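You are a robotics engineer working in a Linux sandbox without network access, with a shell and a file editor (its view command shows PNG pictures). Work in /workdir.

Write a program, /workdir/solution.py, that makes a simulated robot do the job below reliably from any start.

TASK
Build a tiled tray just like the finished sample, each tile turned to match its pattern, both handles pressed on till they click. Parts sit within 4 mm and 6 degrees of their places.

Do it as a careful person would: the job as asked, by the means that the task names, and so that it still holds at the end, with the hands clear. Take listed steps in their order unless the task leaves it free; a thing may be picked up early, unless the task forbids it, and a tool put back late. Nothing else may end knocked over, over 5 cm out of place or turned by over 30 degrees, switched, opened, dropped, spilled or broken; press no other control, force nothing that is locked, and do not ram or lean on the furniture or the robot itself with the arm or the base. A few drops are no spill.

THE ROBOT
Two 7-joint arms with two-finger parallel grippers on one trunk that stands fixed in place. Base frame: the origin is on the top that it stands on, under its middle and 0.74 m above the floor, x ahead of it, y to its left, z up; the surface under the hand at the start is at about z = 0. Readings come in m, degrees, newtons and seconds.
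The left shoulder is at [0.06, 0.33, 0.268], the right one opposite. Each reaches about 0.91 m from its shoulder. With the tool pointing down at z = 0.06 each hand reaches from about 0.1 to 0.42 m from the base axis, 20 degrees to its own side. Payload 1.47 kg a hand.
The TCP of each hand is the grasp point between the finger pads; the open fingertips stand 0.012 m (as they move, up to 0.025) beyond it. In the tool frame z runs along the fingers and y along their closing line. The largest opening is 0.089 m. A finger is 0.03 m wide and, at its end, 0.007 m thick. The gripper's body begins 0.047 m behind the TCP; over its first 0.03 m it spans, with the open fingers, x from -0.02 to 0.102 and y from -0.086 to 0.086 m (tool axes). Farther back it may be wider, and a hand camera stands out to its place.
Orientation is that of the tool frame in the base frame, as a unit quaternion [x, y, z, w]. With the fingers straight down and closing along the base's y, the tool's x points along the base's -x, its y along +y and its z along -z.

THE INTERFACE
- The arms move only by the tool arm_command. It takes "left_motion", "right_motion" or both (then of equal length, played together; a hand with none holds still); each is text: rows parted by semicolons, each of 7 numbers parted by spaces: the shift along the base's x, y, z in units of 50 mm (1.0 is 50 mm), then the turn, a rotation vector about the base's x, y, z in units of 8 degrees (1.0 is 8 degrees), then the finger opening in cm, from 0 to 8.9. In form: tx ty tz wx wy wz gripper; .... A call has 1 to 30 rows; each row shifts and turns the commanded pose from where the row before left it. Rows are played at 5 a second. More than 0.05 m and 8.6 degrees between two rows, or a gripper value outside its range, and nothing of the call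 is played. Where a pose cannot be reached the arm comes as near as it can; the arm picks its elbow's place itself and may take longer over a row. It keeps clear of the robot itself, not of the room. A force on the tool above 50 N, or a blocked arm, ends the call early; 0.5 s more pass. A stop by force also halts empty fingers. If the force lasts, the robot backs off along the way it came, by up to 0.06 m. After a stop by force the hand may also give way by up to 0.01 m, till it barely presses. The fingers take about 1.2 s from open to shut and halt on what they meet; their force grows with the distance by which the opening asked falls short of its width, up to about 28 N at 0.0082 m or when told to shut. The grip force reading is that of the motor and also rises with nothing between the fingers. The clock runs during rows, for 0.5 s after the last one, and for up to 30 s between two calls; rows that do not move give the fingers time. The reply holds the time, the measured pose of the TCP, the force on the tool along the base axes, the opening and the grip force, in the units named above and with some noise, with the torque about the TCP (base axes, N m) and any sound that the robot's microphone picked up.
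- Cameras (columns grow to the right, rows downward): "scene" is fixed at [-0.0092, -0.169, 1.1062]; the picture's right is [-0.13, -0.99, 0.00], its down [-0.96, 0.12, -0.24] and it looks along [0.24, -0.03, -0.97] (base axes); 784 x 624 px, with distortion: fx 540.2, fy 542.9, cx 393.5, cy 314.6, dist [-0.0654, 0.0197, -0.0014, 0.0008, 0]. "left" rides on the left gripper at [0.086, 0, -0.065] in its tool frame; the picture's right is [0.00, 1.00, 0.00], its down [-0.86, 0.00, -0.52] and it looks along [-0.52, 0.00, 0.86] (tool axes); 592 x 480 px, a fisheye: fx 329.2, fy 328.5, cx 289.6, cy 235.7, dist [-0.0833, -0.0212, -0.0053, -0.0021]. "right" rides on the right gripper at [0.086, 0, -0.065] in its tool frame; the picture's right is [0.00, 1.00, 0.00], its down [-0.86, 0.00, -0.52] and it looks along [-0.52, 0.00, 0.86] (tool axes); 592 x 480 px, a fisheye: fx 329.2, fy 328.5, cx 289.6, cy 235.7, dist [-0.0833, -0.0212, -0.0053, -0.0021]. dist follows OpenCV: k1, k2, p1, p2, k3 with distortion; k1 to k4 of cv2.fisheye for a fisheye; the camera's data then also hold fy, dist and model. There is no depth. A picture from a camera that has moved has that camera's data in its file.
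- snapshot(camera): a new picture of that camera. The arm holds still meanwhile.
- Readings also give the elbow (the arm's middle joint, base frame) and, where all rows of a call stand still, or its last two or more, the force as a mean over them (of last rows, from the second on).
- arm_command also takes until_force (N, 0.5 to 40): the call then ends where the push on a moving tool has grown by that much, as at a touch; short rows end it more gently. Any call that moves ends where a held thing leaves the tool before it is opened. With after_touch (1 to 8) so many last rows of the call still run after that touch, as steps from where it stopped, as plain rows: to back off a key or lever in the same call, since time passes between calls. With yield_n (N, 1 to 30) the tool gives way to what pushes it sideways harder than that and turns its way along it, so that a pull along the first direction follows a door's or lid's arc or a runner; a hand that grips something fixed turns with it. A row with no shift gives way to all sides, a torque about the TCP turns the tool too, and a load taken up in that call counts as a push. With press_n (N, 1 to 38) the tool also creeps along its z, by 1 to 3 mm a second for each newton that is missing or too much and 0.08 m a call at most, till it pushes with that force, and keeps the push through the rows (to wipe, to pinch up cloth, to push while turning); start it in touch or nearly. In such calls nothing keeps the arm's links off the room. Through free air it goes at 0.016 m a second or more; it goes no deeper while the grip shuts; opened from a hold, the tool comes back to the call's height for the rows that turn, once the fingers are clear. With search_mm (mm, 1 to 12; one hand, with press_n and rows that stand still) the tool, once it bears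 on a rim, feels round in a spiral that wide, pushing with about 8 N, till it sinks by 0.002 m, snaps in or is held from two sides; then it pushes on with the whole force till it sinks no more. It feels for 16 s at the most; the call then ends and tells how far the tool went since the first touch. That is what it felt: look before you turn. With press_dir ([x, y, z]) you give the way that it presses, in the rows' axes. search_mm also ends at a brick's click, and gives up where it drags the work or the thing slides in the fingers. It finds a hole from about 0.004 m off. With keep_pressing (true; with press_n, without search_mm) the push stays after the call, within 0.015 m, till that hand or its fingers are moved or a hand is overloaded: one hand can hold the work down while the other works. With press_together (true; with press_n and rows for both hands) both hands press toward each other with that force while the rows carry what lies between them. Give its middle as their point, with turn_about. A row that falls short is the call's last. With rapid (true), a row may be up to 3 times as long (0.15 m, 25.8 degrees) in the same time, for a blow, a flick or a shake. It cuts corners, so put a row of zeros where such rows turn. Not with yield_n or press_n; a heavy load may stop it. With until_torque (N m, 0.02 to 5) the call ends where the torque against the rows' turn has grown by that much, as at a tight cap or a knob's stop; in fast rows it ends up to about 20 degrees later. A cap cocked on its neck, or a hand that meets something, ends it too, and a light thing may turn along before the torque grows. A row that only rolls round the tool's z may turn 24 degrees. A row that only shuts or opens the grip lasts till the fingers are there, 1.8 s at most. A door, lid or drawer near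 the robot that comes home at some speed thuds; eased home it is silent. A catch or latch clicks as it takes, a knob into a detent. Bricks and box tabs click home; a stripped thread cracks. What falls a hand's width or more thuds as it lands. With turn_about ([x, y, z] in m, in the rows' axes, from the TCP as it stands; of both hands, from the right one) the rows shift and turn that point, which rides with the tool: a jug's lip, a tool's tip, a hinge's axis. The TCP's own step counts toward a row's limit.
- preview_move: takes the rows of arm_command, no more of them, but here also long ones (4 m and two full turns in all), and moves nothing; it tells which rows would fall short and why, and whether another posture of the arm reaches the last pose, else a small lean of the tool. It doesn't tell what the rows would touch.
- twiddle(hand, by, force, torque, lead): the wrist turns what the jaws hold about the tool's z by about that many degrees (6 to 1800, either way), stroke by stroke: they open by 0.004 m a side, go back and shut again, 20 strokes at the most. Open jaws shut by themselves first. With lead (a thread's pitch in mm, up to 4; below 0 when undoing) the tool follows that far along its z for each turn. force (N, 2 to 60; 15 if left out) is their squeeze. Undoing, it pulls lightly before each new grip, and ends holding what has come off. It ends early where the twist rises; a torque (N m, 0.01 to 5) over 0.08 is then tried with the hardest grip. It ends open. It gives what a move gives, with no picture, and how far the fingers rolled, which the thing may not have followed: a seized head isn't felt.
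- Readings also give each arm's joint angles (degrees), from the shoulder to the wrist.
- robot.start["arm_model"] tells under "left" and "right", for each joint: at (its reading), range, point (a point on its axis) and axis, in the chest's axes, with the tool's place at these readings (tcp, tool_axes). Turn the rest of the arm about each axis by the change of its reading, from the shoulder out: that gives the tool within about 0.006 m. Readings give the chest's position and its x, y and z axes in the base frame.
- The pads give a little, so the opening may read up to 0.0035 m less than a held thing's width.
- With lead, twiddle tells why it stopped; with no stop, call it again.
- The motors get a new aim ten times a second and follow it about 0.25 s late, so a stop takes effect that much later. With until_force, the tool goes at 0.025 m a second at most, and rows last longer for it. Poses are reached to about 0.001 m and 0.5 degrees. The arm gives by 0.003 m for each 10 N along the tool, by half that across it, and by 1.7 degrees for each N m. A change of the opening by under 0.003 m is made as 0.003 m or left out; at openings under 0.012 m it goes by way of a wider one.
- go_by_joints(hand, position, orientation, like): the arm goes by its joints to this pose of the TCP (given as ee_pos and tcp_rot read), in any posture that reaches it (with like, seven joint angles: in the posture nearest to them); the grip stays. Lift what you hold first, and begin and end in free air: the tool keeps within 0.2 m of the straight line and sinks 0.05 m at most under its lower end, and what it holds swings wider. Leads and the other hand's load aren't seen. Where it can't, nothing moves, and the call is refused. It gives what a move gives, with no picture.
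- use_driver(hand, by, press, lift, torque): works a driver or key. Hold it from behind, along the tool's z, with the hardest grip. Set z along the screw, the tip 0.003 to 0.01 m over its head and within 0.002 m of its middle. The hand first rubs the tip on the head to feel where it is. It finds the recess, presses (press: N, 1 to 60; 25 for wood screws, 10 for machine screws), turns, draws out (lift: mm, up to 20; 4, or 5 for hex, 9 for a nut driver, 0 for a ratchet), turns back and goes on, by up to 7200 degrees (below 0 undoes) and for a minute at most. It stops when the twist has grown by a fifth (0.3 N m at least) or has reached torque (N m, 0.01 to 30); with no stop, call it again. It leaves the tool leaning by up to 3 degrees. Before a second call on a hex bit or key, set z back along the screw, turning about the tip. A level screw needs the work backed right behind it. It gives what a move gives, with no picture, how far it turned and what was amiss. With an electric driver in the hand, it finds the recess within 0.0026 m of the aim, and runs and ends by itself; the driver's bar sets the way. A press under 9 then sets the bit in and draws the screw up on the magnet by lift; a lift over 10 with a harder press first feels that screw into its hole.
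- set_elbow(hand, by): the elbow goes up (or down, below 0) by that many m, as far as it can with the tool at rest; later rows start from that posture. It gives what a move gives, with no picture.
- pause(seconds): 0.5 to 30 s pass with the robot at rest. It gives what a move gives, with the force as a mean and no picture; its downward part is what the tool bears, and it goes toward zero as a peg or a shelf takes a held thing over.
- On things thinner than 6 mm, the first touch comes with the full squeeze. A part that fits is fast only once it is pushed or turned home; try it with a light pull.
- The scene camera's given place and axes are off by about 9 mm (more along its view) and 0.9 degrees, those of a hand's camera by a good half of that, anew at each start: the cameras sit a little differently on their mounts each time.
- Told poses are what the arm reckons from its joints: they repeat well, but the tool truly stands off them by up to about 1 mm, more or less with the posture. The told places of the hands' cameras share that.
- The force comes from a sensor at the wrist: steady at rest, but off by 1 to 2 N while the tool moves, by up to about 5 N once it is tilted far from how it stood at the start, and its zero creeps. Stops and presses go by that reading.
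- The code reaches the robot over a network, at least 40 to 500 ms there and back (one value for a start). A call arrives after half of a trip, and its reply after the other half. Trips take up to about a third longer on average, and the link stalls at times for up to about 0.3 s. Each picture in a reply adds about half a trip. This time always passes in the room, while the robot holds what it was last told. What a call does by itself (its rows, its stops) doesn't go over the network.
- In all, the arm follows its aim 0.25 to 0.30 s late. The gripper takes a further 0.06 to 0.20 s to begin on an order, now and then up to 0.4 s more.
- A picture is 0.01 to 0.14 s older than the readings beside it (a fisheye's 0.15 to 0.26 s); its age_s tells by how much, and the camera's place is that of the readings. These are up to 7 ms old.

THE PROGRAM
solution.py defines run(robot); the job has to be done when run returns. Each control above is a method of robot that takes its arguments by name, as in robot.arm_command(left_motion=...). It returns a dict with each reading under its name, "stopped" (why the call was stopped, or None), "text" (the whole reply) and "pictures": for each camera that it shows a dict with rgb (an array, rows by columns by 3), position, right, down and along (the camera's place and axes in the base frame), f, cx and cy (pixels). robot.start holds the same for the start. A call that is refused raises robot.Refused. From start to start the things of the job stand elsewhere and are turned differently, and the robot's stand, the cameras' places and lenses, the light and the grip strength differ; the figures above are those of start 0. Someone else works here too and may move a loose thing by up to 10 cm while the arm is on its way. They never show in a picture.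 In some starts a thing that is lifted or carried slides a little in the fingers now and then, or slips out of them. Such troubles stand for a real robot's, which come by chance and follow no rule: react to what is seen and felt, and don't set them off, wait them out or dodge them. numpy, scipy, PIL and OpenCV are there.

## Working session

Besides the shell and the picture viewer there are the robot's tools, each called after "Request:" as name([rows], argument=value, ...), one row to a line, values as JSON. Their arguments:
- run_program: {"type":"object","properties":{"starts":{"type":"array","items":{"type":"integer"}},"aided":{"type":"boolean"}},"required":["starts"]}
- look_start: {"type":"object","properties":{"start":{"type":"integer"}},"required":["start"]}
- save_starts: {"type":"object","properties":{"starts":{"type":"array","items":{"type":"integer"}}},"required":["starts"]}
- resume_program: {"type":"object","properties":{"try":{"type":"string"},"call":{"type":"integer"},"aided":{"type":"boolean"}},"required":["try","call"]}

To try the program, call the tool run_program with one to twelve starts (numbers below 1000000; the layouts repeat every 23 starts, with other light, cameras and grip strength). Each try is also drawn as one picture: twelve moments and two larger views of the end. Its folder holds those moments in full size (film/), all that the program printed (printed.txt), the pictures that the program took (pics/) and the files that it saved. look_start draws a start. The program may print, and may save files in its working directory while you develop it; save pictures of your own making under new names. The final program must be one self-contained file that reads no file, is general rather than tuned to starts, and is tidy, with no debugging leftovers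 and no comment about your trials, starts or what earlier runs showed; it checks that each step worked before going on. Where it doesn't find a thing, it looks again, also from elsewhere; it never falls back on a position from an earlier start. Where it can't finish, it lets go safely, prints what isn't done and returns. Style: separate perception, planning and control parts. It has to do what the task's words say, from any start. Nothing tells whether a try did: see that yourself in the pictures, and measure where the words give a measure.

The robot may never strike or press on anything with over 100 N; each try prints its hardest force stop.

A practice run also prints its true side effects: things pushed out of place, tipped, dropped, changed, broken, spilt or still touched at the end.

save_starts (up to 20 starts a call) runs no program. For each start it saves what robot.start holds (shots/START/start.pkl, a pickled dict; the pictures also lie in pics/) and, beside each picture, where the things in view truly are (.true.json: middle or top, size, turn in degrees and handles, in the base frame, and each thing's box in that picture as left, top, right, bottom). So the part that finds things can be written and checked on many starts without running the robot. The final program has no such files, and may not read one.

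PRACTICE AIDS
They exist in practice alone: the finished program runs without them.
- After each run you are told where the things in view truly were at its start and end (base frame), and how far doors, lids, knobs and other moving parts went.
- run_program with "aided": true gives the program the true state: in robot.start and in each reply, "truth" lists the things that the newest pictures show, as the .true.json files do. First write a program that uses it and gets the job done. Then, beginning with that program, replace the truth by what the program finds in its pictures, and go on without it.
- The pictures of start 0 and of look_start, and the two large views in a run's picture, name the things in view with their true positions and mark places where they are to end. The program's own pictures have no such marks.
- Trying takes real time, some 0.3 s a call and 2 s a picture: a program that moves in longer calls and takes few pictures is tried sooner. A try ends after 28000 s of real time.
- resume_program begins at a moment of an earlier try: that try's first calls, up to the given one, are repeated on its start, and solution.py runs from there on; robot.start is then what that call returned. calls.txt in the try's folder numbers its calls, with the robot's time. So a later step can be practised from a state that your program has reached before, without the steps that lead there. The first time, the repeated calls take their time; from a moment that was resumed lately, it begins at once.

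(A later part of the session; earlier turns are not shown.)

View /workdir/view/m1.jpg

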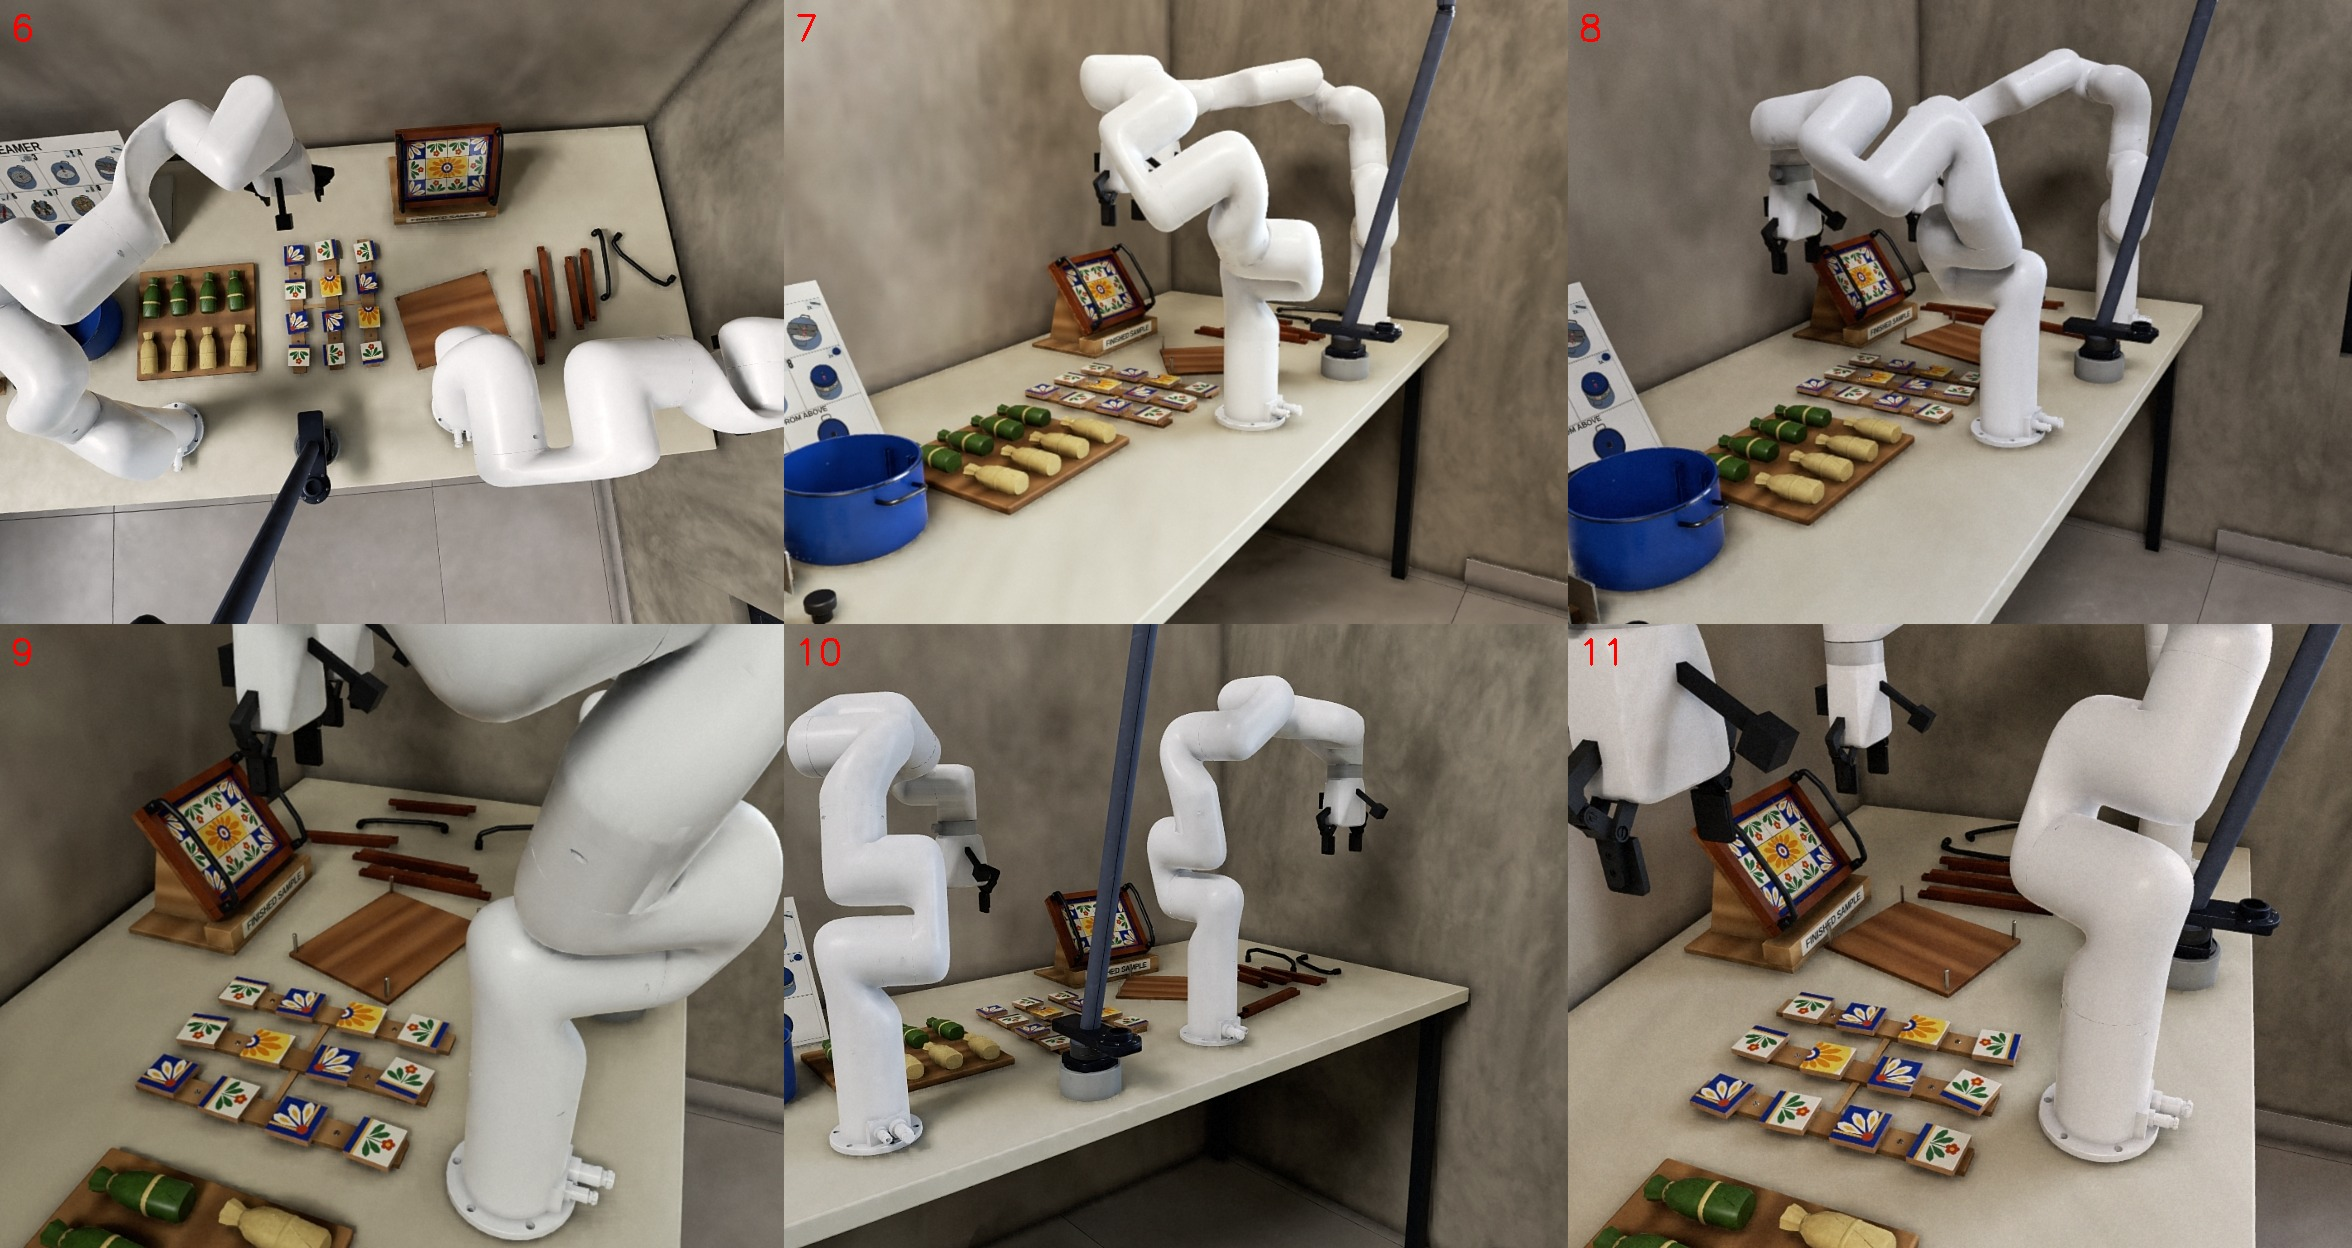

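View /workdir/view/m2.jpg

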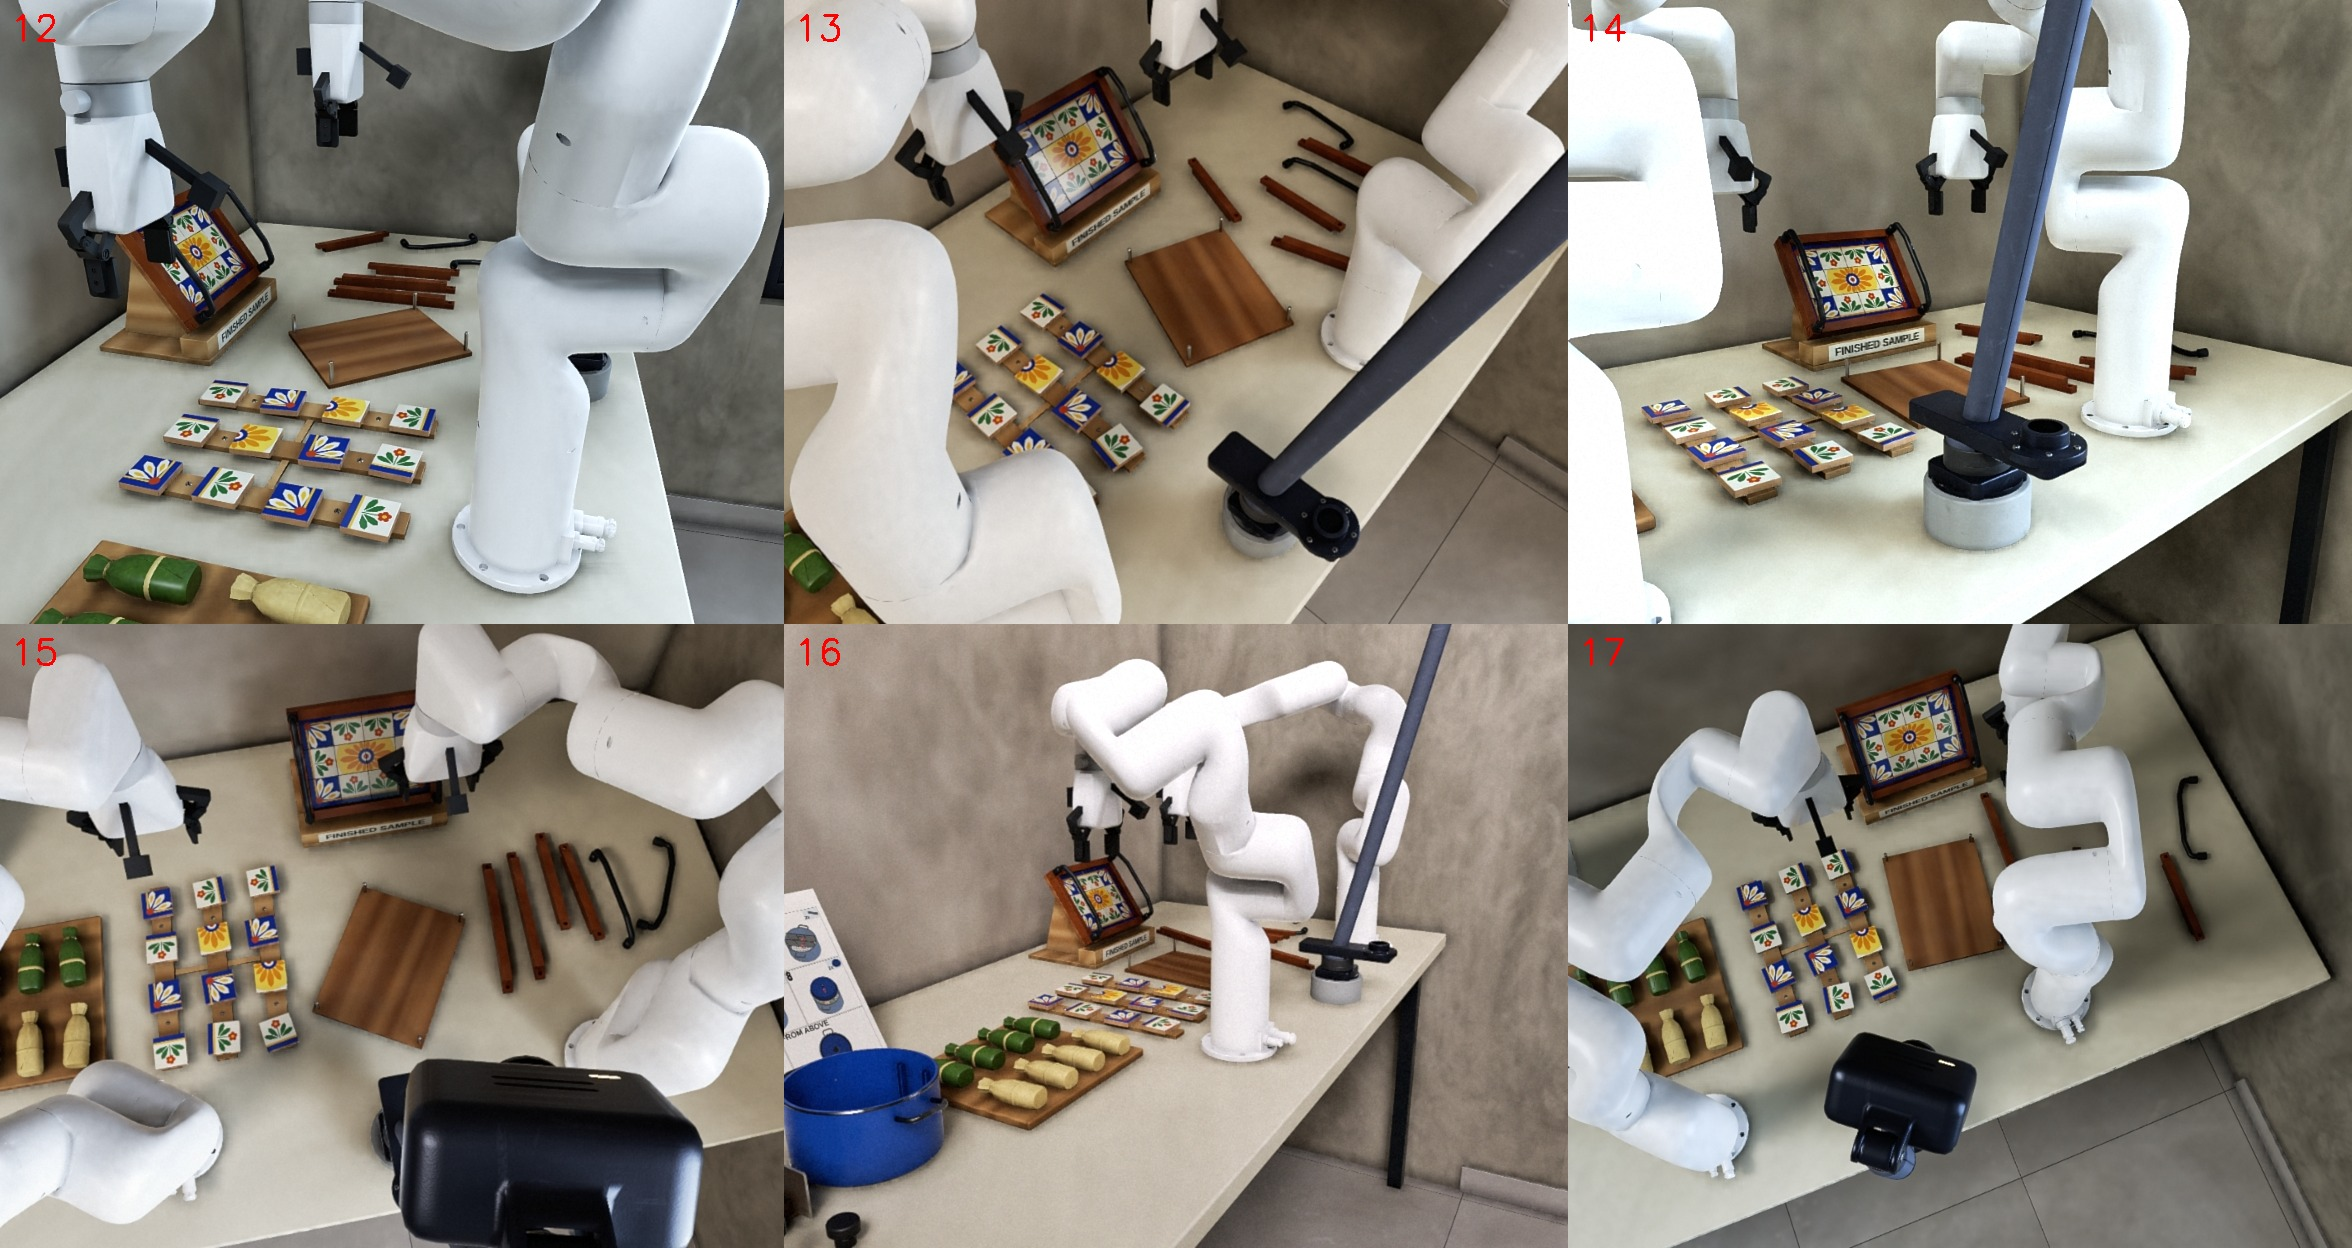

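View /workdir/view/m3.jpg

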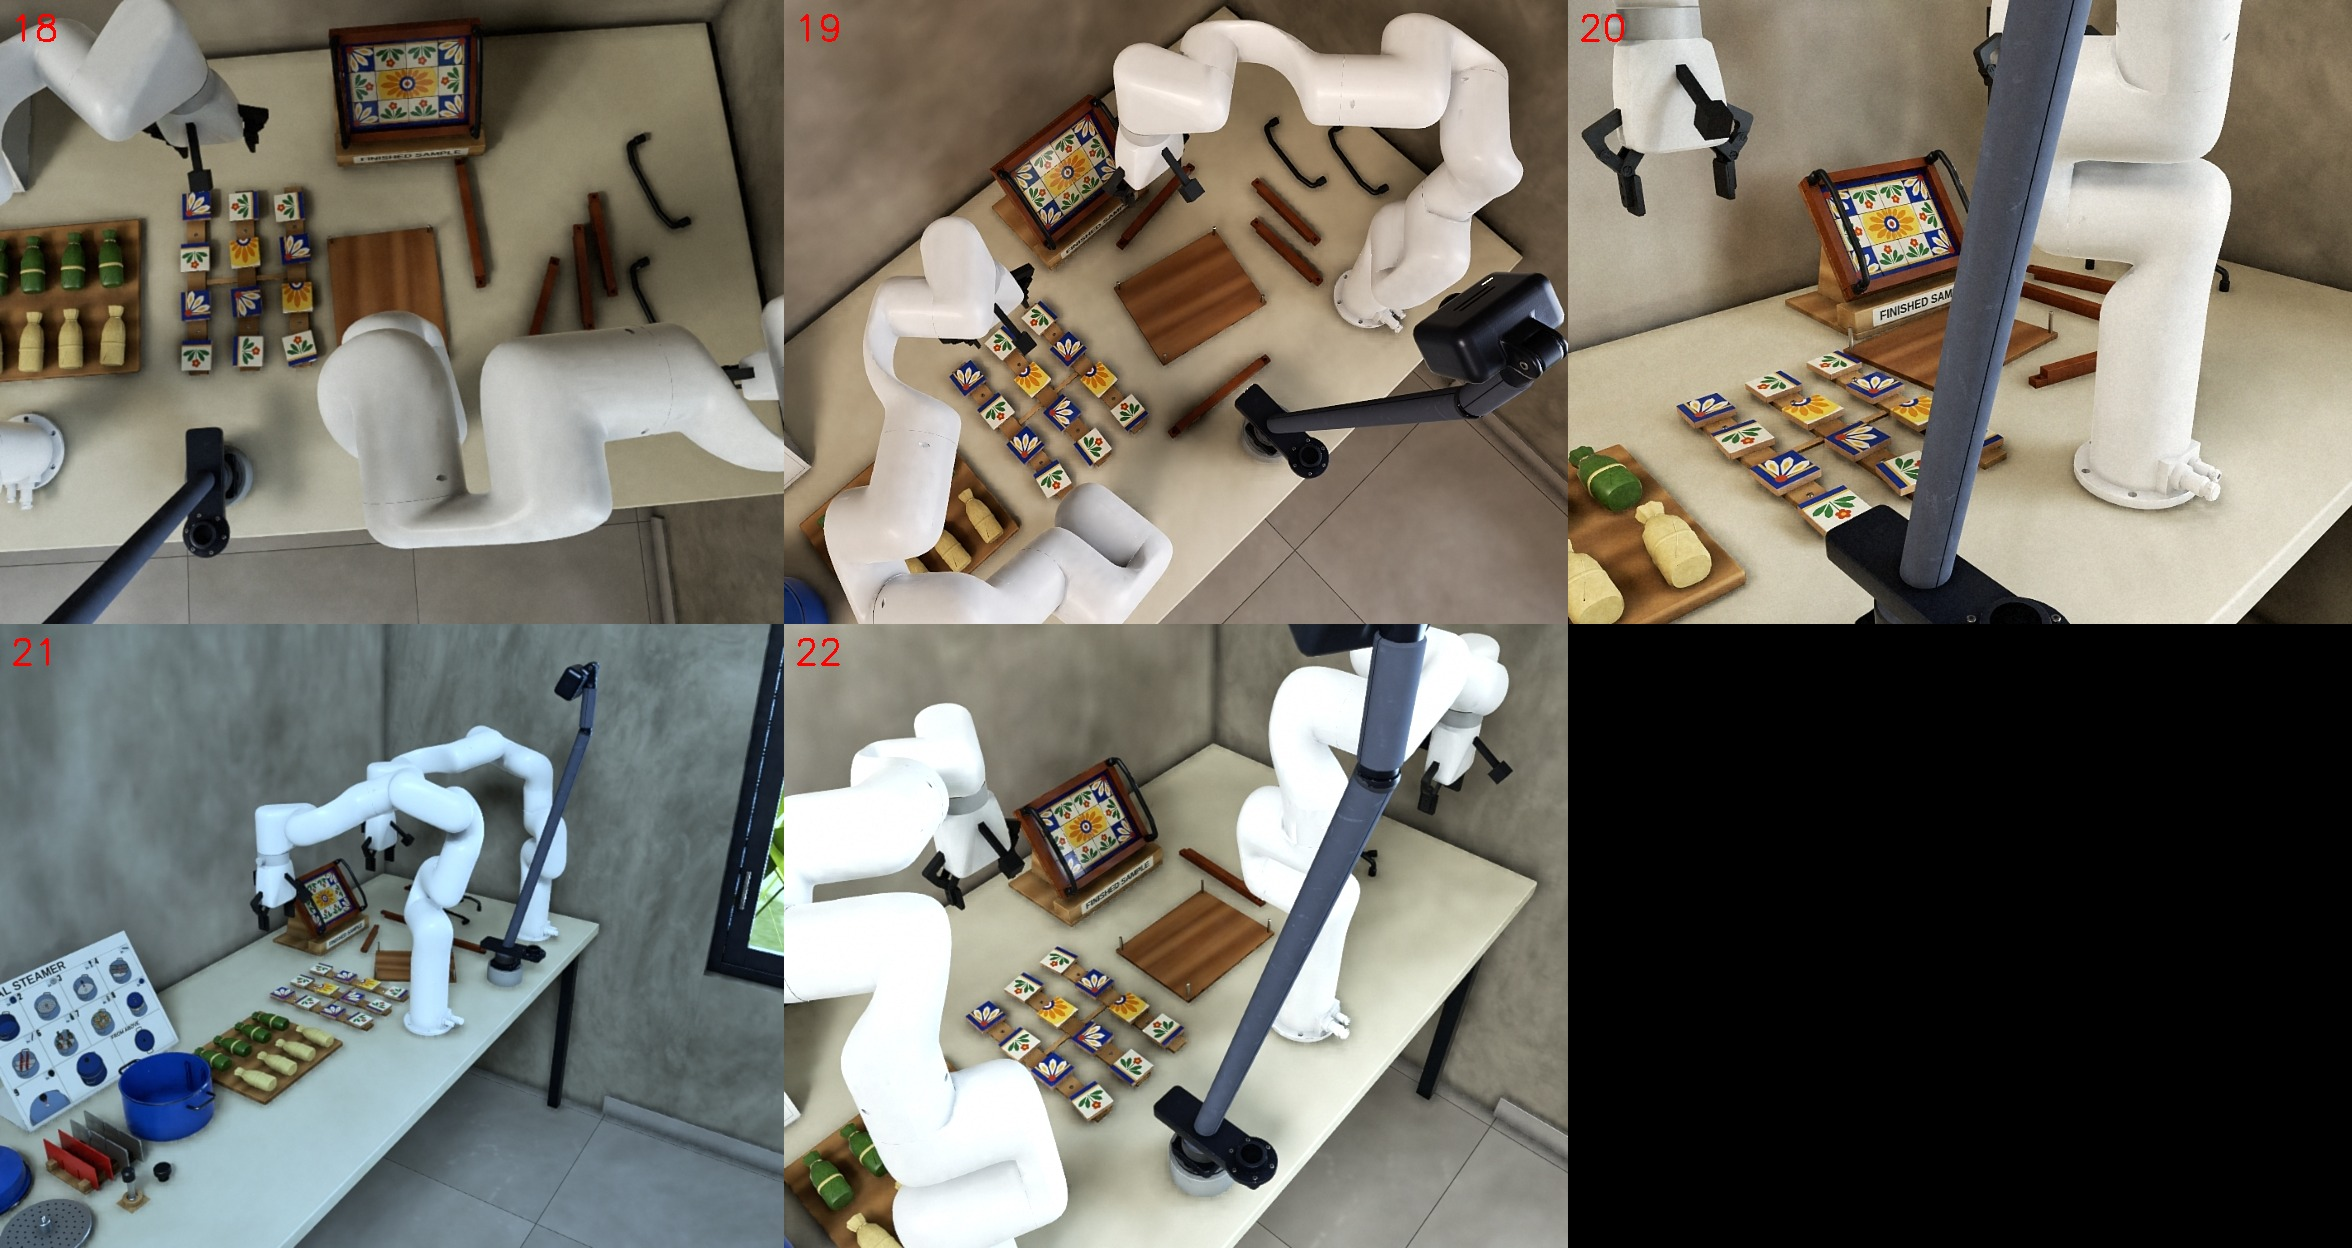

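```bash
cd /workdir; cat > solution.py <<'E'
import numpy as np, time, pickle
from scipy.spatial.transform import Rotation as Rot
DOWN=Rot.from_quat([0,1,0,0])
def ori(yaw,pitch=0,roll=0):
    return Rot.from_euler('z',yaw,degrees=True)*Rot.from_euler('y',pitch,degrees=True)*Rot.from_euler('x',roll,degrees=True)*DOWN
def run(robot):
    st=dict(robot.start)
    print([a for a in dir(robot) if not a.startswith('_')])
    print(st.get('truth'))
    def move(h,p,R,g=8.9):
        nonlocal st
        p0=np.array(st[h+'_ee_pos']);R0=Rot.from_quat(st[h+'_tcp_rot'])
        d=np.array(p)-p0; w=(R*R0.inv()).as_rotvec(degrees=True)
        n=int(max(np.linalg.norm(d)/0.04,np.linalg.norm(w)/8))+1
        row=' '.join('%.4f'%v for v in [*(d/n/0.05),*(w/n/8),g])
        t=time.time()
        st=robot.arm_command(**{h+'_motion':';'.join([row]*n)})
        print('move',h,p,n,time.time()-t,list(st.get('pictures',{})), st['stopped'],np.array(st[h+'_ee_pos'])-p,(Rot.from_quat(st[h+'_tcp_rot'])*R.inv()).as_rotvec(degrees=True))
    def snap(h):
        t=time.time()
        r=robot.snapshot(camera=h)
        print('snap',time.time()-t,list(r.keys()))
        return r
    print(robot.preview_move(right_motion='0 0 -1 0 0 0 8;-5 -3 -2 0 0 0 8;-1 0 0 0 0 0 8'))
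    move('right',[0.40,-0.13,0.25],ori(0));print(st['text'])
    r=snap('right');print(r['text'])
    # sample
    move('right',[0.42,-0.07,0.22],ori(0,-20));snap('right')
    move('right',[0.47,-0.13,0.15],ori(0,-20));snap('right')
    move('right',[0.50,-0.22,0.10],ori(40,-25));snap('right')
    move('right',[0.40,-0.2,0.2],ori(0,0))
    # board
    move('right',[0.28,-0.03,0.2],ori(0,30));snap('right')
    move('right',[0.22,0.08,0.065],ori(0,0));snap('right')
    move('right',[0.42,-0.01,0.065],ori(0,0));snap('right')
    # rails
    move('right',[0.42,-0.25,0.065],ori(0,0));snap('right')
    move('right',[0.43,-0.30,0.05],ori(-70,0));snap('right')
    move('right',[0.46,-0.35,0.04],ori(-70,-20));snap('right')
    move('right',[0.40,-0.35,0.2],ori(0,20));snap('right')
    move('right',[0.40,-0.48,0.15],ori(0,20));snap('right')
    move('right',[0.45,-0.48,0.05],ori(0,0));snap('right')
    move('right',[0.30,-0.46,0.05],ori(0,0));snap('right')
    move('right',[0.30,-0.46,0.05],ori(70,0));snap('right')
    move('left',[0.33,0.25,0.2],ori(0,30));snap('left')
    move('left',[0.33,0.25,0.05],ori(0,0));snap('left')
    move('left',[0.33,0.25,0.05],ori(0,0),0);snap('left')
    move('left',[0.33,0.25,0.05],ori(0,0),0);snap('left');snap('scene')
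E
```

```text
(no output)
```

Request:
run_program(starts=[15], aided=true)

```text
start 15: the program ran to its end; ended at 40 s after 41 calls; force stops 0; side effects: pressed on wall far with the arm or base; picture: runs/003_start15/film.png
truly, at the start (base frame, m): tray bottom middle [0.276, -0.031, 0.02], turned 150.0 degrees; corner tile middle [0.285, 0.248, 0.013], turned -87.0 degrees; border tile middle [0.2, 0.248, 0.013], turned -4.0 degrees; border tile middle [0.457, 0.248, 0.013], turned -175.0 degrees; corner tile middle [0.452, 0.338, 0.013], turned 3.0 degrees; border tile middle [0.37, 0.335, 0.013], turned -91.0 degrees; flower tile middle [0.287, 0.164, 0.013], turned -2.0 degrees; flower tile middle [0.37, 0.248, 0.013], turned 3.0 degrees; border tile middle [0.194, 0.333, 0.013], turned -89.0 degrees; corner tile middle [0.285, 0.335, 0.013], turned 1.0 degrees; border tile middle [0.193, 0.163, 0.013], turned 100.0 degrees; border tile middle [0.461, 0.156, 0.013], turned -177.0 degrees; corner tile middle [0.368, 0.169, 0.013], turned 3.0 degrees; long rail middle [0.31, -0.219, 0.01], turned -5.0 degrees; short rail middle [0.372, -0.331, 0.01], turned -1.0 degrees; long rail middle [0.323, -0.271, 0.01], turned -3.0 degrees
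truly, at the end (base frame, m): tray bottom middle [0.276, -0.031, 0.02], turned 150.0 degrees; corner tile middle [0.285, 0.248, 0.013], turned -87.0 degrees; border tile middle [0.2, 0.248, 0.013], turned -4.0 degrees; border tile middle [0.457, 0.248, 0.013], turned -175.0 degrees; corner tile middle [0.452, 0.338, 0.013], turned 3.0 degrees; border tile middle [0.37, 0.335, 0.013], turned -91.0 degrees; flower tile middle [0.287, 0.164, 0.013], turned -2.0 degrees; flower tile middle [0.37, 0.248, 0.013], turned 3.0 degrees; border tile middle [0.194, 0.333, 0.013], turned -89.0 degrees; corner tile middle [0.285, 0.335, 0.013], turned 1.0 degrees; border tile middle [0.193, 0.163, 0.013], turned 100.0 degrees; border tile middle [0.461, 0.156, 0.013], turned -177.0 degrees; corner tile middle [0.368, 0.169, 0.013], turned 3.0 degrees; long rail middle [0.31, -0.219, 0.01], turned -5.0 degrees; short rail middle [0.372, -0.331, 0.01], turned -1.0 degrees; long rail middle [0.323, -0.271, 0.01], turned -3.0 degrees
snap 0.9578959941864014 ['stopped', 'text', 'taken', 'truth', 'pictures']
move right [0.46, -0.35, 0.04] 3 0.8191547393798828 [] None [-0.0001  0.0005 -0.0008] [0.19018036 0.18332458 0.08290582]
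snap 0.6729159355163574 ['stopped', 'text', 'taken', 'truth', 'pictures']
move right [0.4, -0.35, 0.2] 10 1.7422094345092773 [] None [-0.0009 -0.0001  0.001 ] [ 0.15271479 -0.41570682  0.2058929 ]
snap 0.6674497127532959 ['stopped', 'text', 'taken', 'truth', 'pictures']
move right [0.4, -0.48, 0.15] 4 1.4836931228637695 [] stopped in row 4 (right hand): the arm was blocked (forearm on something outside); the commanded pose is now the measured one [-0.0017  0.0317  0.0107] [-0.41176121  0.28158441  0.30541134]
snap 0.9005725383758545 ['stopped', 'text', 'taken', 'truth', 'pictures']
move right [0.45, -0.48, 0.05] 4 0.799208402633667 [] stopped in row 3 (right hand): the arm was blocked (forearm on something outside); the commanded pose is now the measured one [-0.0375  0.0229  0.0803] [-0.57482293 15.06036067  0.22992917]
snap 0.675055980682373 ['stopped', 'text', 'taken', 'truth', 'pictures']
move right [0.3, -0.46, 0.05] 4 1.2625679969787598 [] stopped in row 3 (right hand): the arm was blocked; the commanded pose is now the measured one [0.092  0.0055 0.0656] [-0.80393112 13.66682905  0.91877842]
snap 0.7034332752227783 ['stopped', 'text', 'taken', 'truth', 'pictures']
move right [0.3, -0.46, 0.05] 9 1.2427260875701904 [] stopped in row 3 (right hand): the arm was blocked (forearm on something outside); the commanded pose is now the measured one [0.0786 0.0071 0.0577] [ -8.49083623   9.41090414 -57.6549655 ]
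snap 0.9394819736480713 ['stopped', 'text', 'taken', 'truth', 'pictures']
move left [0.33, 0.25, 0.2] 4 0.9592058658599854 [] None [-0.0006  0.0007 -0.0004] [-0.1403287   0.01782734 -0.08101881]
snap 0.7398035526275635 ['stopped', 'text', 'taken', 'truth', 'pictures']
move left [0.33, 0.25, 0.05] 4 1.0696525573730469 [] None [ 0.0003 -0.0006  0.0003] [0.         0.11459152 0.        ]
snap 0.7169370651245117 ['stopped', 'text', 'taken', 'truth', 'pictures']
move left [0.33, 0.25, 0.05] 1 0.9992504119873047 [] None [ 0.0004 -0.0006  0.0003] [0. 0. 0.]
snap 0.7335841655731201 ['stopped', 'text', 'taken', 'truth', 'pictures']
move left [0.33, 0.25, 0.05] 1 0.6707763671875 [] None [-0.0004  0.0005  0.0002] [0. 0. 0.]
snap 0.9223835468292236 ['stopped', 'text', 'taken', 'truth', 'pictures']
snap 0.7405388355255127 ['stopped', 'text', 'taken', 'truth', 'pictures']
```

```bash
cd /workdir; ls runs/003_start15 runs/003_start15/pics runs/003_start15/film; cut -c1-600 runs/003_start15/printed.txt | head -70; head -20 runs/003_start15/calls.txt | cut -c1-200
```

```text
runs/003_start15:
calls.txt
film
film.png
pics
printed.txt
solution.py

runs/003_start15/film:
00_0s.png
01_10s.png
02_10s.png
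03_15s.png
04_22s.png
05_29s.png
06_29s.png
07_34s.png
08_40s.png
09_40s.png
10_40s.png
11_40s.png

runs/003_start15/pics:
000_left.json
000_left.png
000_right.json
000_right.png
000_scene.json
000_scene.png
003_right.json
003_right.png
005_right.json
005_right.png
007_right.json
007_right.png
010_right.json
010_right.png
013_right.json
013_right.png
016_right.json
016_right.png
018_right.json
018_right.png
020_right.json
020_right.png
023_right.json
023_right.png
025_right.json
025_right.png
027_right.json
027_right.png
030_right.json
030_right.png
032_right.json
032_right.png
034_right.json
034_right.png
037_right.json
037_right.png
039_left.json
039_left.png
041_left.json
041_left.png
043_left.json
043_left.png
046_left.json
046_left.png
047_scene.json
047_scene.png
['Refused', 'start']
[{'name': 'tray bottom', 'centre': [0.276, -0.031, 0.02], 'size': [0.235, 0.185, 0.039], 'yaw': 150.0, 'tilt': 0, 'foot_top_z': [0.0, 0.039]}, {'name': 'corner tile', 'centre': [0.285, 0.248, 0.013], 'size': [0.05, 0.05, 0.009], 'yaw': -87.0, 'tilt': 0, 'foot_top_z': [0.008, 0.017]}, {'name': 'border tile', 'centre': [0.2, 0.248, 0.013], 'size': [0.05, 0.05, 0.009], 'yaw': -4.0, 'tilt': 0, 'foot_top_z': [0.008, 0.017]}, {'name': 'border tile', 'centre': [0.457, 0.248, 0.013], 'size': [0.05, 0.05, 0.009], 'yaw': -175.0, 'tilt': 0, 'foot_top_z': [0.008, 0.017]}, {'name': 'corner tile', 'centre':
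{'stopped': None, 'text': "right hand would fall short: row 2, 3 (row 2: the arm would meet the robot's body; short by 0.029 m and 0.0 degrees; no clear posture reaches the last pose from here)", 'right hand would fall short': "row 2, 3 (row 2: the arm would meet the robot's body; short by 0.029 m and 0.0 degrees; no clear posture reaches the last pose from here)", 'truth': [{'name': 'tray bottom', 'centre': [0.276, -0.031, 0.02], 'size': [0.235, 0.185, 0.039], 'yaw': 150.0, 'tilt': 0, 'foot_top_z': [0.0, 0.039]}, {'name': 'corner tile', 'centre': [0.285, 0.248, 0.013], 'size': [0.05, 0.05, 0.
move right [0.4, -0.13, 0.25] 2 0.6953365802764893 [] None [-0.0003  0.0003 -0.0005] [ 0.         -0.11459152  0.        ]
t: 1.1
left_ee_pos: [0.3864, 0.2551, 0.3119]
left_tcp_rot: [0.0, 1.0, 0.0, 0.0]
left_contact_force: [0.2, 0.0, 0.0]
left_torque: [0.0, 0.04, 0.0]
left_gripper_width: 0.0888
left_gripper_force: 0.0
left_joint angles: [34.8, -29.8, -17.0, 129.6, -8.5, 79.2, -158.6]
left_elbow: [-0.0151, 0.4012, 0.547]
right_ee_pos: [0.3997, -0.1297, 0.2495]
right_tcp_rot: [0.0, 1.0, 0.0, 0.001]
right_contact_force: [0.1, -0.3, -0.3]
right_torque: [0.05, 0.02, 0.0]
right_gripper_width: 0.0888
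right_gripper_force: 0.0
right_joint angles: [47.4, -15.8, -15.3, 129.1, -4.6, 66.2, -145.5]
right_elbow: [0.0489, -0.3619, 0.5642]
right joints allow a turn about the tool's z of: [330.0, -30.0]
chest position: [-0.0001, -0.0001, 0.2681]
chest axes: [[1.0, 0.0, 0.0], [0.0, 1.0, 0.0], [0.0, 0.0, 1.0]]
snap 0.804067850112915 ['stopped', 'text', 'taken', 'truth', 'pictures']
taken
move right [0.42, -0.07, 0.22] 3 0.8864736557006836 [] None [ 0.0009 -0.0003  0.0006] [ 0.039801    0.18984134 -0.22572267]
snap 0.7614035606384277 ['stopped', 'text', 'taken', 'truth', 'pictures']
move right [0.47, -0.13, 0.15] 3 0.8374874591827393 [] None [-0.0007 -0.0004 -0.0002] [-0.15258284 -0.14866521  0.205715  ]
snap 0.7150497436523438 ['stopped', 'text', 'taken', 'truth', 'pictures']
move right [0.5, -0.22, 0.1] 6 3.445574998855591 [] stopped in row 6 (right hand): the arm was blocked (forearm on something outside); the commanded pose is now the measured one [0.0025 0.0056 0.0056] [-0.31532238 -0.13311808 -2.31244341]
snap 1.0628595352172852 ['stopped', 'text', 'taken', 'truth', 'pictures']
move right [0.4, -0.2, 0.2] 6 1.3479125499725342 [] None [-3.e-04 -1.e-04 -5.e-04] [ 0.          0.11459148 -0.11459148]
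move right [0.28, -0.03, 0.2] 6 1.253566026687622 [] None [-0.0006  0.0004  0.001 ] [-0.13245061 -0.20362461  0.39153197]
snap 0.7971484661102295 ['stopped', 'text', 'taken', 'truth', 'pictures']
move right [0.22, 0.08, 0.065] 5 1.1753349304199219 [] None [ 0.0005 -0.0013 -0.0004] [ 0.11459114  0.34377342 -0.11459114]
snap 1.0015158653259277 ['stopped', 'text', 'taken', 'truth', 'pictures']
move right [0.42, -0.01, 0.065] 6 1.2570569515228271 [] None [-0.0006  0.0005  0.    ] [0.22918274 0.         0.11459137]
snap 0.7988171577453613 ['stopped', 'text', 'taken', 'truth', 'pictures']
move right [0.42, -0.25, 0.065] 7 1.4072206020355225 [] None [-0.0009 -0.0004  0.    ] [ 0.34377273 -0.22918182  0.22918182]
snap 0.7680084705352783 ['stopped', 'text', 'taken', 'truth', 'pictures']
move right [0.43, -0.3, 0.05] 9 1.5396692752838135 [] None [ 0.0013 -0.0006  0.0003] [-0.12198344  0.22527511 -0.46271401]
snap 0.9578959941864014 ['stopped', 'text', 'taken', 'truth', 'pictures']
move right [0.46, -0.35, 0.04] 3 0.8191547393798828 [] None [-0.0001  0.0005 -0.0008] [0.19018036 0.18332458 0.08290582]
snap 0.6729159355163574 ['stopped', 'text', 'taken', 'truth', 'pictures']
move right [0.4, -0.35, 0.2] 10 1.7422094345092773 [] None [-0.0009 -0.0001  0.001 ] [ 0.15271479 -0.41570682  0.2058929 ]
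snap 0.6674497127532959 ['stopped', 'text', 'taken', 'truth', 'pictures']
move right [0.4, -0.48, 0.15] 4 1.4836931228637695 [] stopped in row 4 (right hand): the arm was blocked (forearm on something outside); the commanded pose is now the measured one [-0.0017  0.0317  0.0107] [-0.41176121  0.28158441  0.30541134]
snap 0.9005725383758545 ['stopped', 'text', 'taken', 'truth', 'pictures']
move right [0.45, -0.48, 0.05] 4 0.799208402633667 [] stopped in row 3 (right hand): the arm was blocked (forearm on something outside); the commanded pose is now the measured one [-0.0375  0.0229  0.0803] [-0.57482293 15.06036067  0.22992917]
snap 0.675055980682373 ['stopped', 'text', 'taken', 'truth', 'pictures']
move right [0.3, -0.46, 0.05] 4 1.2625679969787598 [] stopped in row 3 (right hand): the arm was blocked; the commanded pose is now the measured one [0.092  0.0055 0.0656] [-0.80393112 13.66682905  0.91877842]
snap 0.7034332752227783 ['stopped', 'text', 'taken', 'truth', 'pictures']
move right [0.3, -0.46, 0.05] 9 1.2427260875701904 [] stopped in row 3 (right hand): the arm was blocked (forearm on something outside); the commanded pose is now the measured one [0.0786 0.0071 0.0577] [ -8.49083623   9.41090414 -57.6549655 ]
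snap 0.9394819736480713 ['stopped', 'text', 'taken', 'truth', 'pictures']
move left [0.33, 0.25, 0.2] 4 0.9592058658599854 [] None [-0.0006  0.0007 -0.0004] [-0.1403287   0.01782734 -0.08101881]
snap 0.7398035526275635 ['stopped', 'text', 'taken', 'truth', 'pictures']
move left [0.33, 0.25, 0.05] 4 1.0696525573730469 [] None [ 0.0003 -0.0006  0.0003] [0.         0.11459152 0.        ]
snap 0.7169370651245117 ['stopped', 'text', 'taken', 'truth', 'pictures']
move left [0.33, 0.25, 0.05] 1 0.9992504119873047 [] None [ 0.0004 -0.0006  0.0003] [0. 0. 0.]
snap 0.7335841655731201 ['stopped', 'text', 'taken', 'truth', 'pictures']
move left [0.33, 0.25, 0.05] 1 0.6707763671875 [] None [-0.0004  0.0005  0.0002] [0. 0. 0.]
snap 0.9223835468292236 ['stopped', 'text', 'taken', 'truth', 'pictures']
snap 0.7405388355255127 ['stopped', 'text', 'taken', 'truth', 'pictures']
1 0.1 s preview_move
2 1.1 s arm_command
3 1.2 s snapshot
4 2.5 s arm_command
5 2.6 s snapshot
6 3.9 s arm_command
7 4.0 s snapshot
8 9.7 s arm_command
9 9.8 s snapshot
10 11.7 s arm_command
11 13.5 s arm_command
12 13.6 s snapshot
13 15.3 s arm_command
14 15.4 s snapshot
15 17.3 s arm_command
16 17.4 s snapshot
17 19.5 s arm_command
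18 19.6 s snapshot
19 22.0 s arm_command
20 22.2 s snapshot
```

View /workdir/runs/003_start15/film.png

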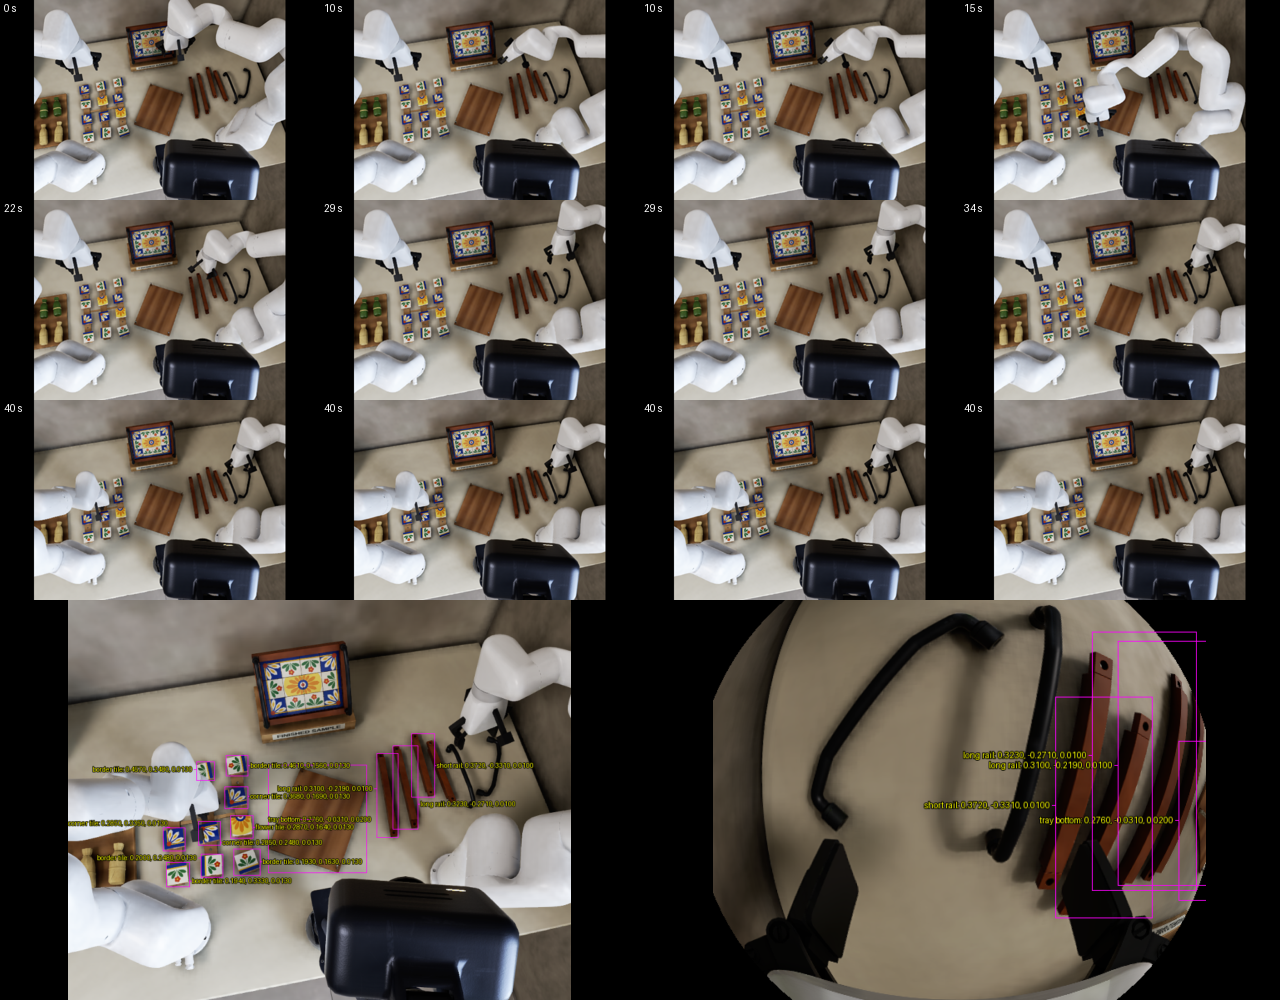

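```bash
cd /workdir; cat > mont.py <<'E'
import sys, cv2, numpy as np, os
# usage: mont.py out cols scale files...
out,cols,sc=sys.argv[1],int(sys.argv[2]),float(sys.argv[3])
ims=[]
for f in sys.argv[4:]:
    im=cv2.imread(f); im=cv2.resize(im,(int(592*sc),int(480*sc)),interpolation=cv2.INTER_CUBIC if sc>1 else cv2.INTER_AREA)
    cv2.putText(im,os.path.basename(f)[:-4],(5,18),0,0.55,(0,255,255),2); ims.append(im)
while len(ims)%cols: ims.append(ims[0]*0)
cv2.imwrite(out,np.vstack([np.hstack(ims[i:i+cols]) for i in range(0,len(ims),cols)]),[1,92])
E
P=runs/003_start15/pics; python3 mont.py view/a.jpg 2 1.6 $P/{007,010,016,018}_right.png;  python3 mont.py view/b.jpg 2 1.6 $P/{020,023,025,030}_right.png; python3 mont.py view/c.jpg 2 1.6 $P/{039,041,046}_left.png $P/013_right.png
```

```text
(no output)
```

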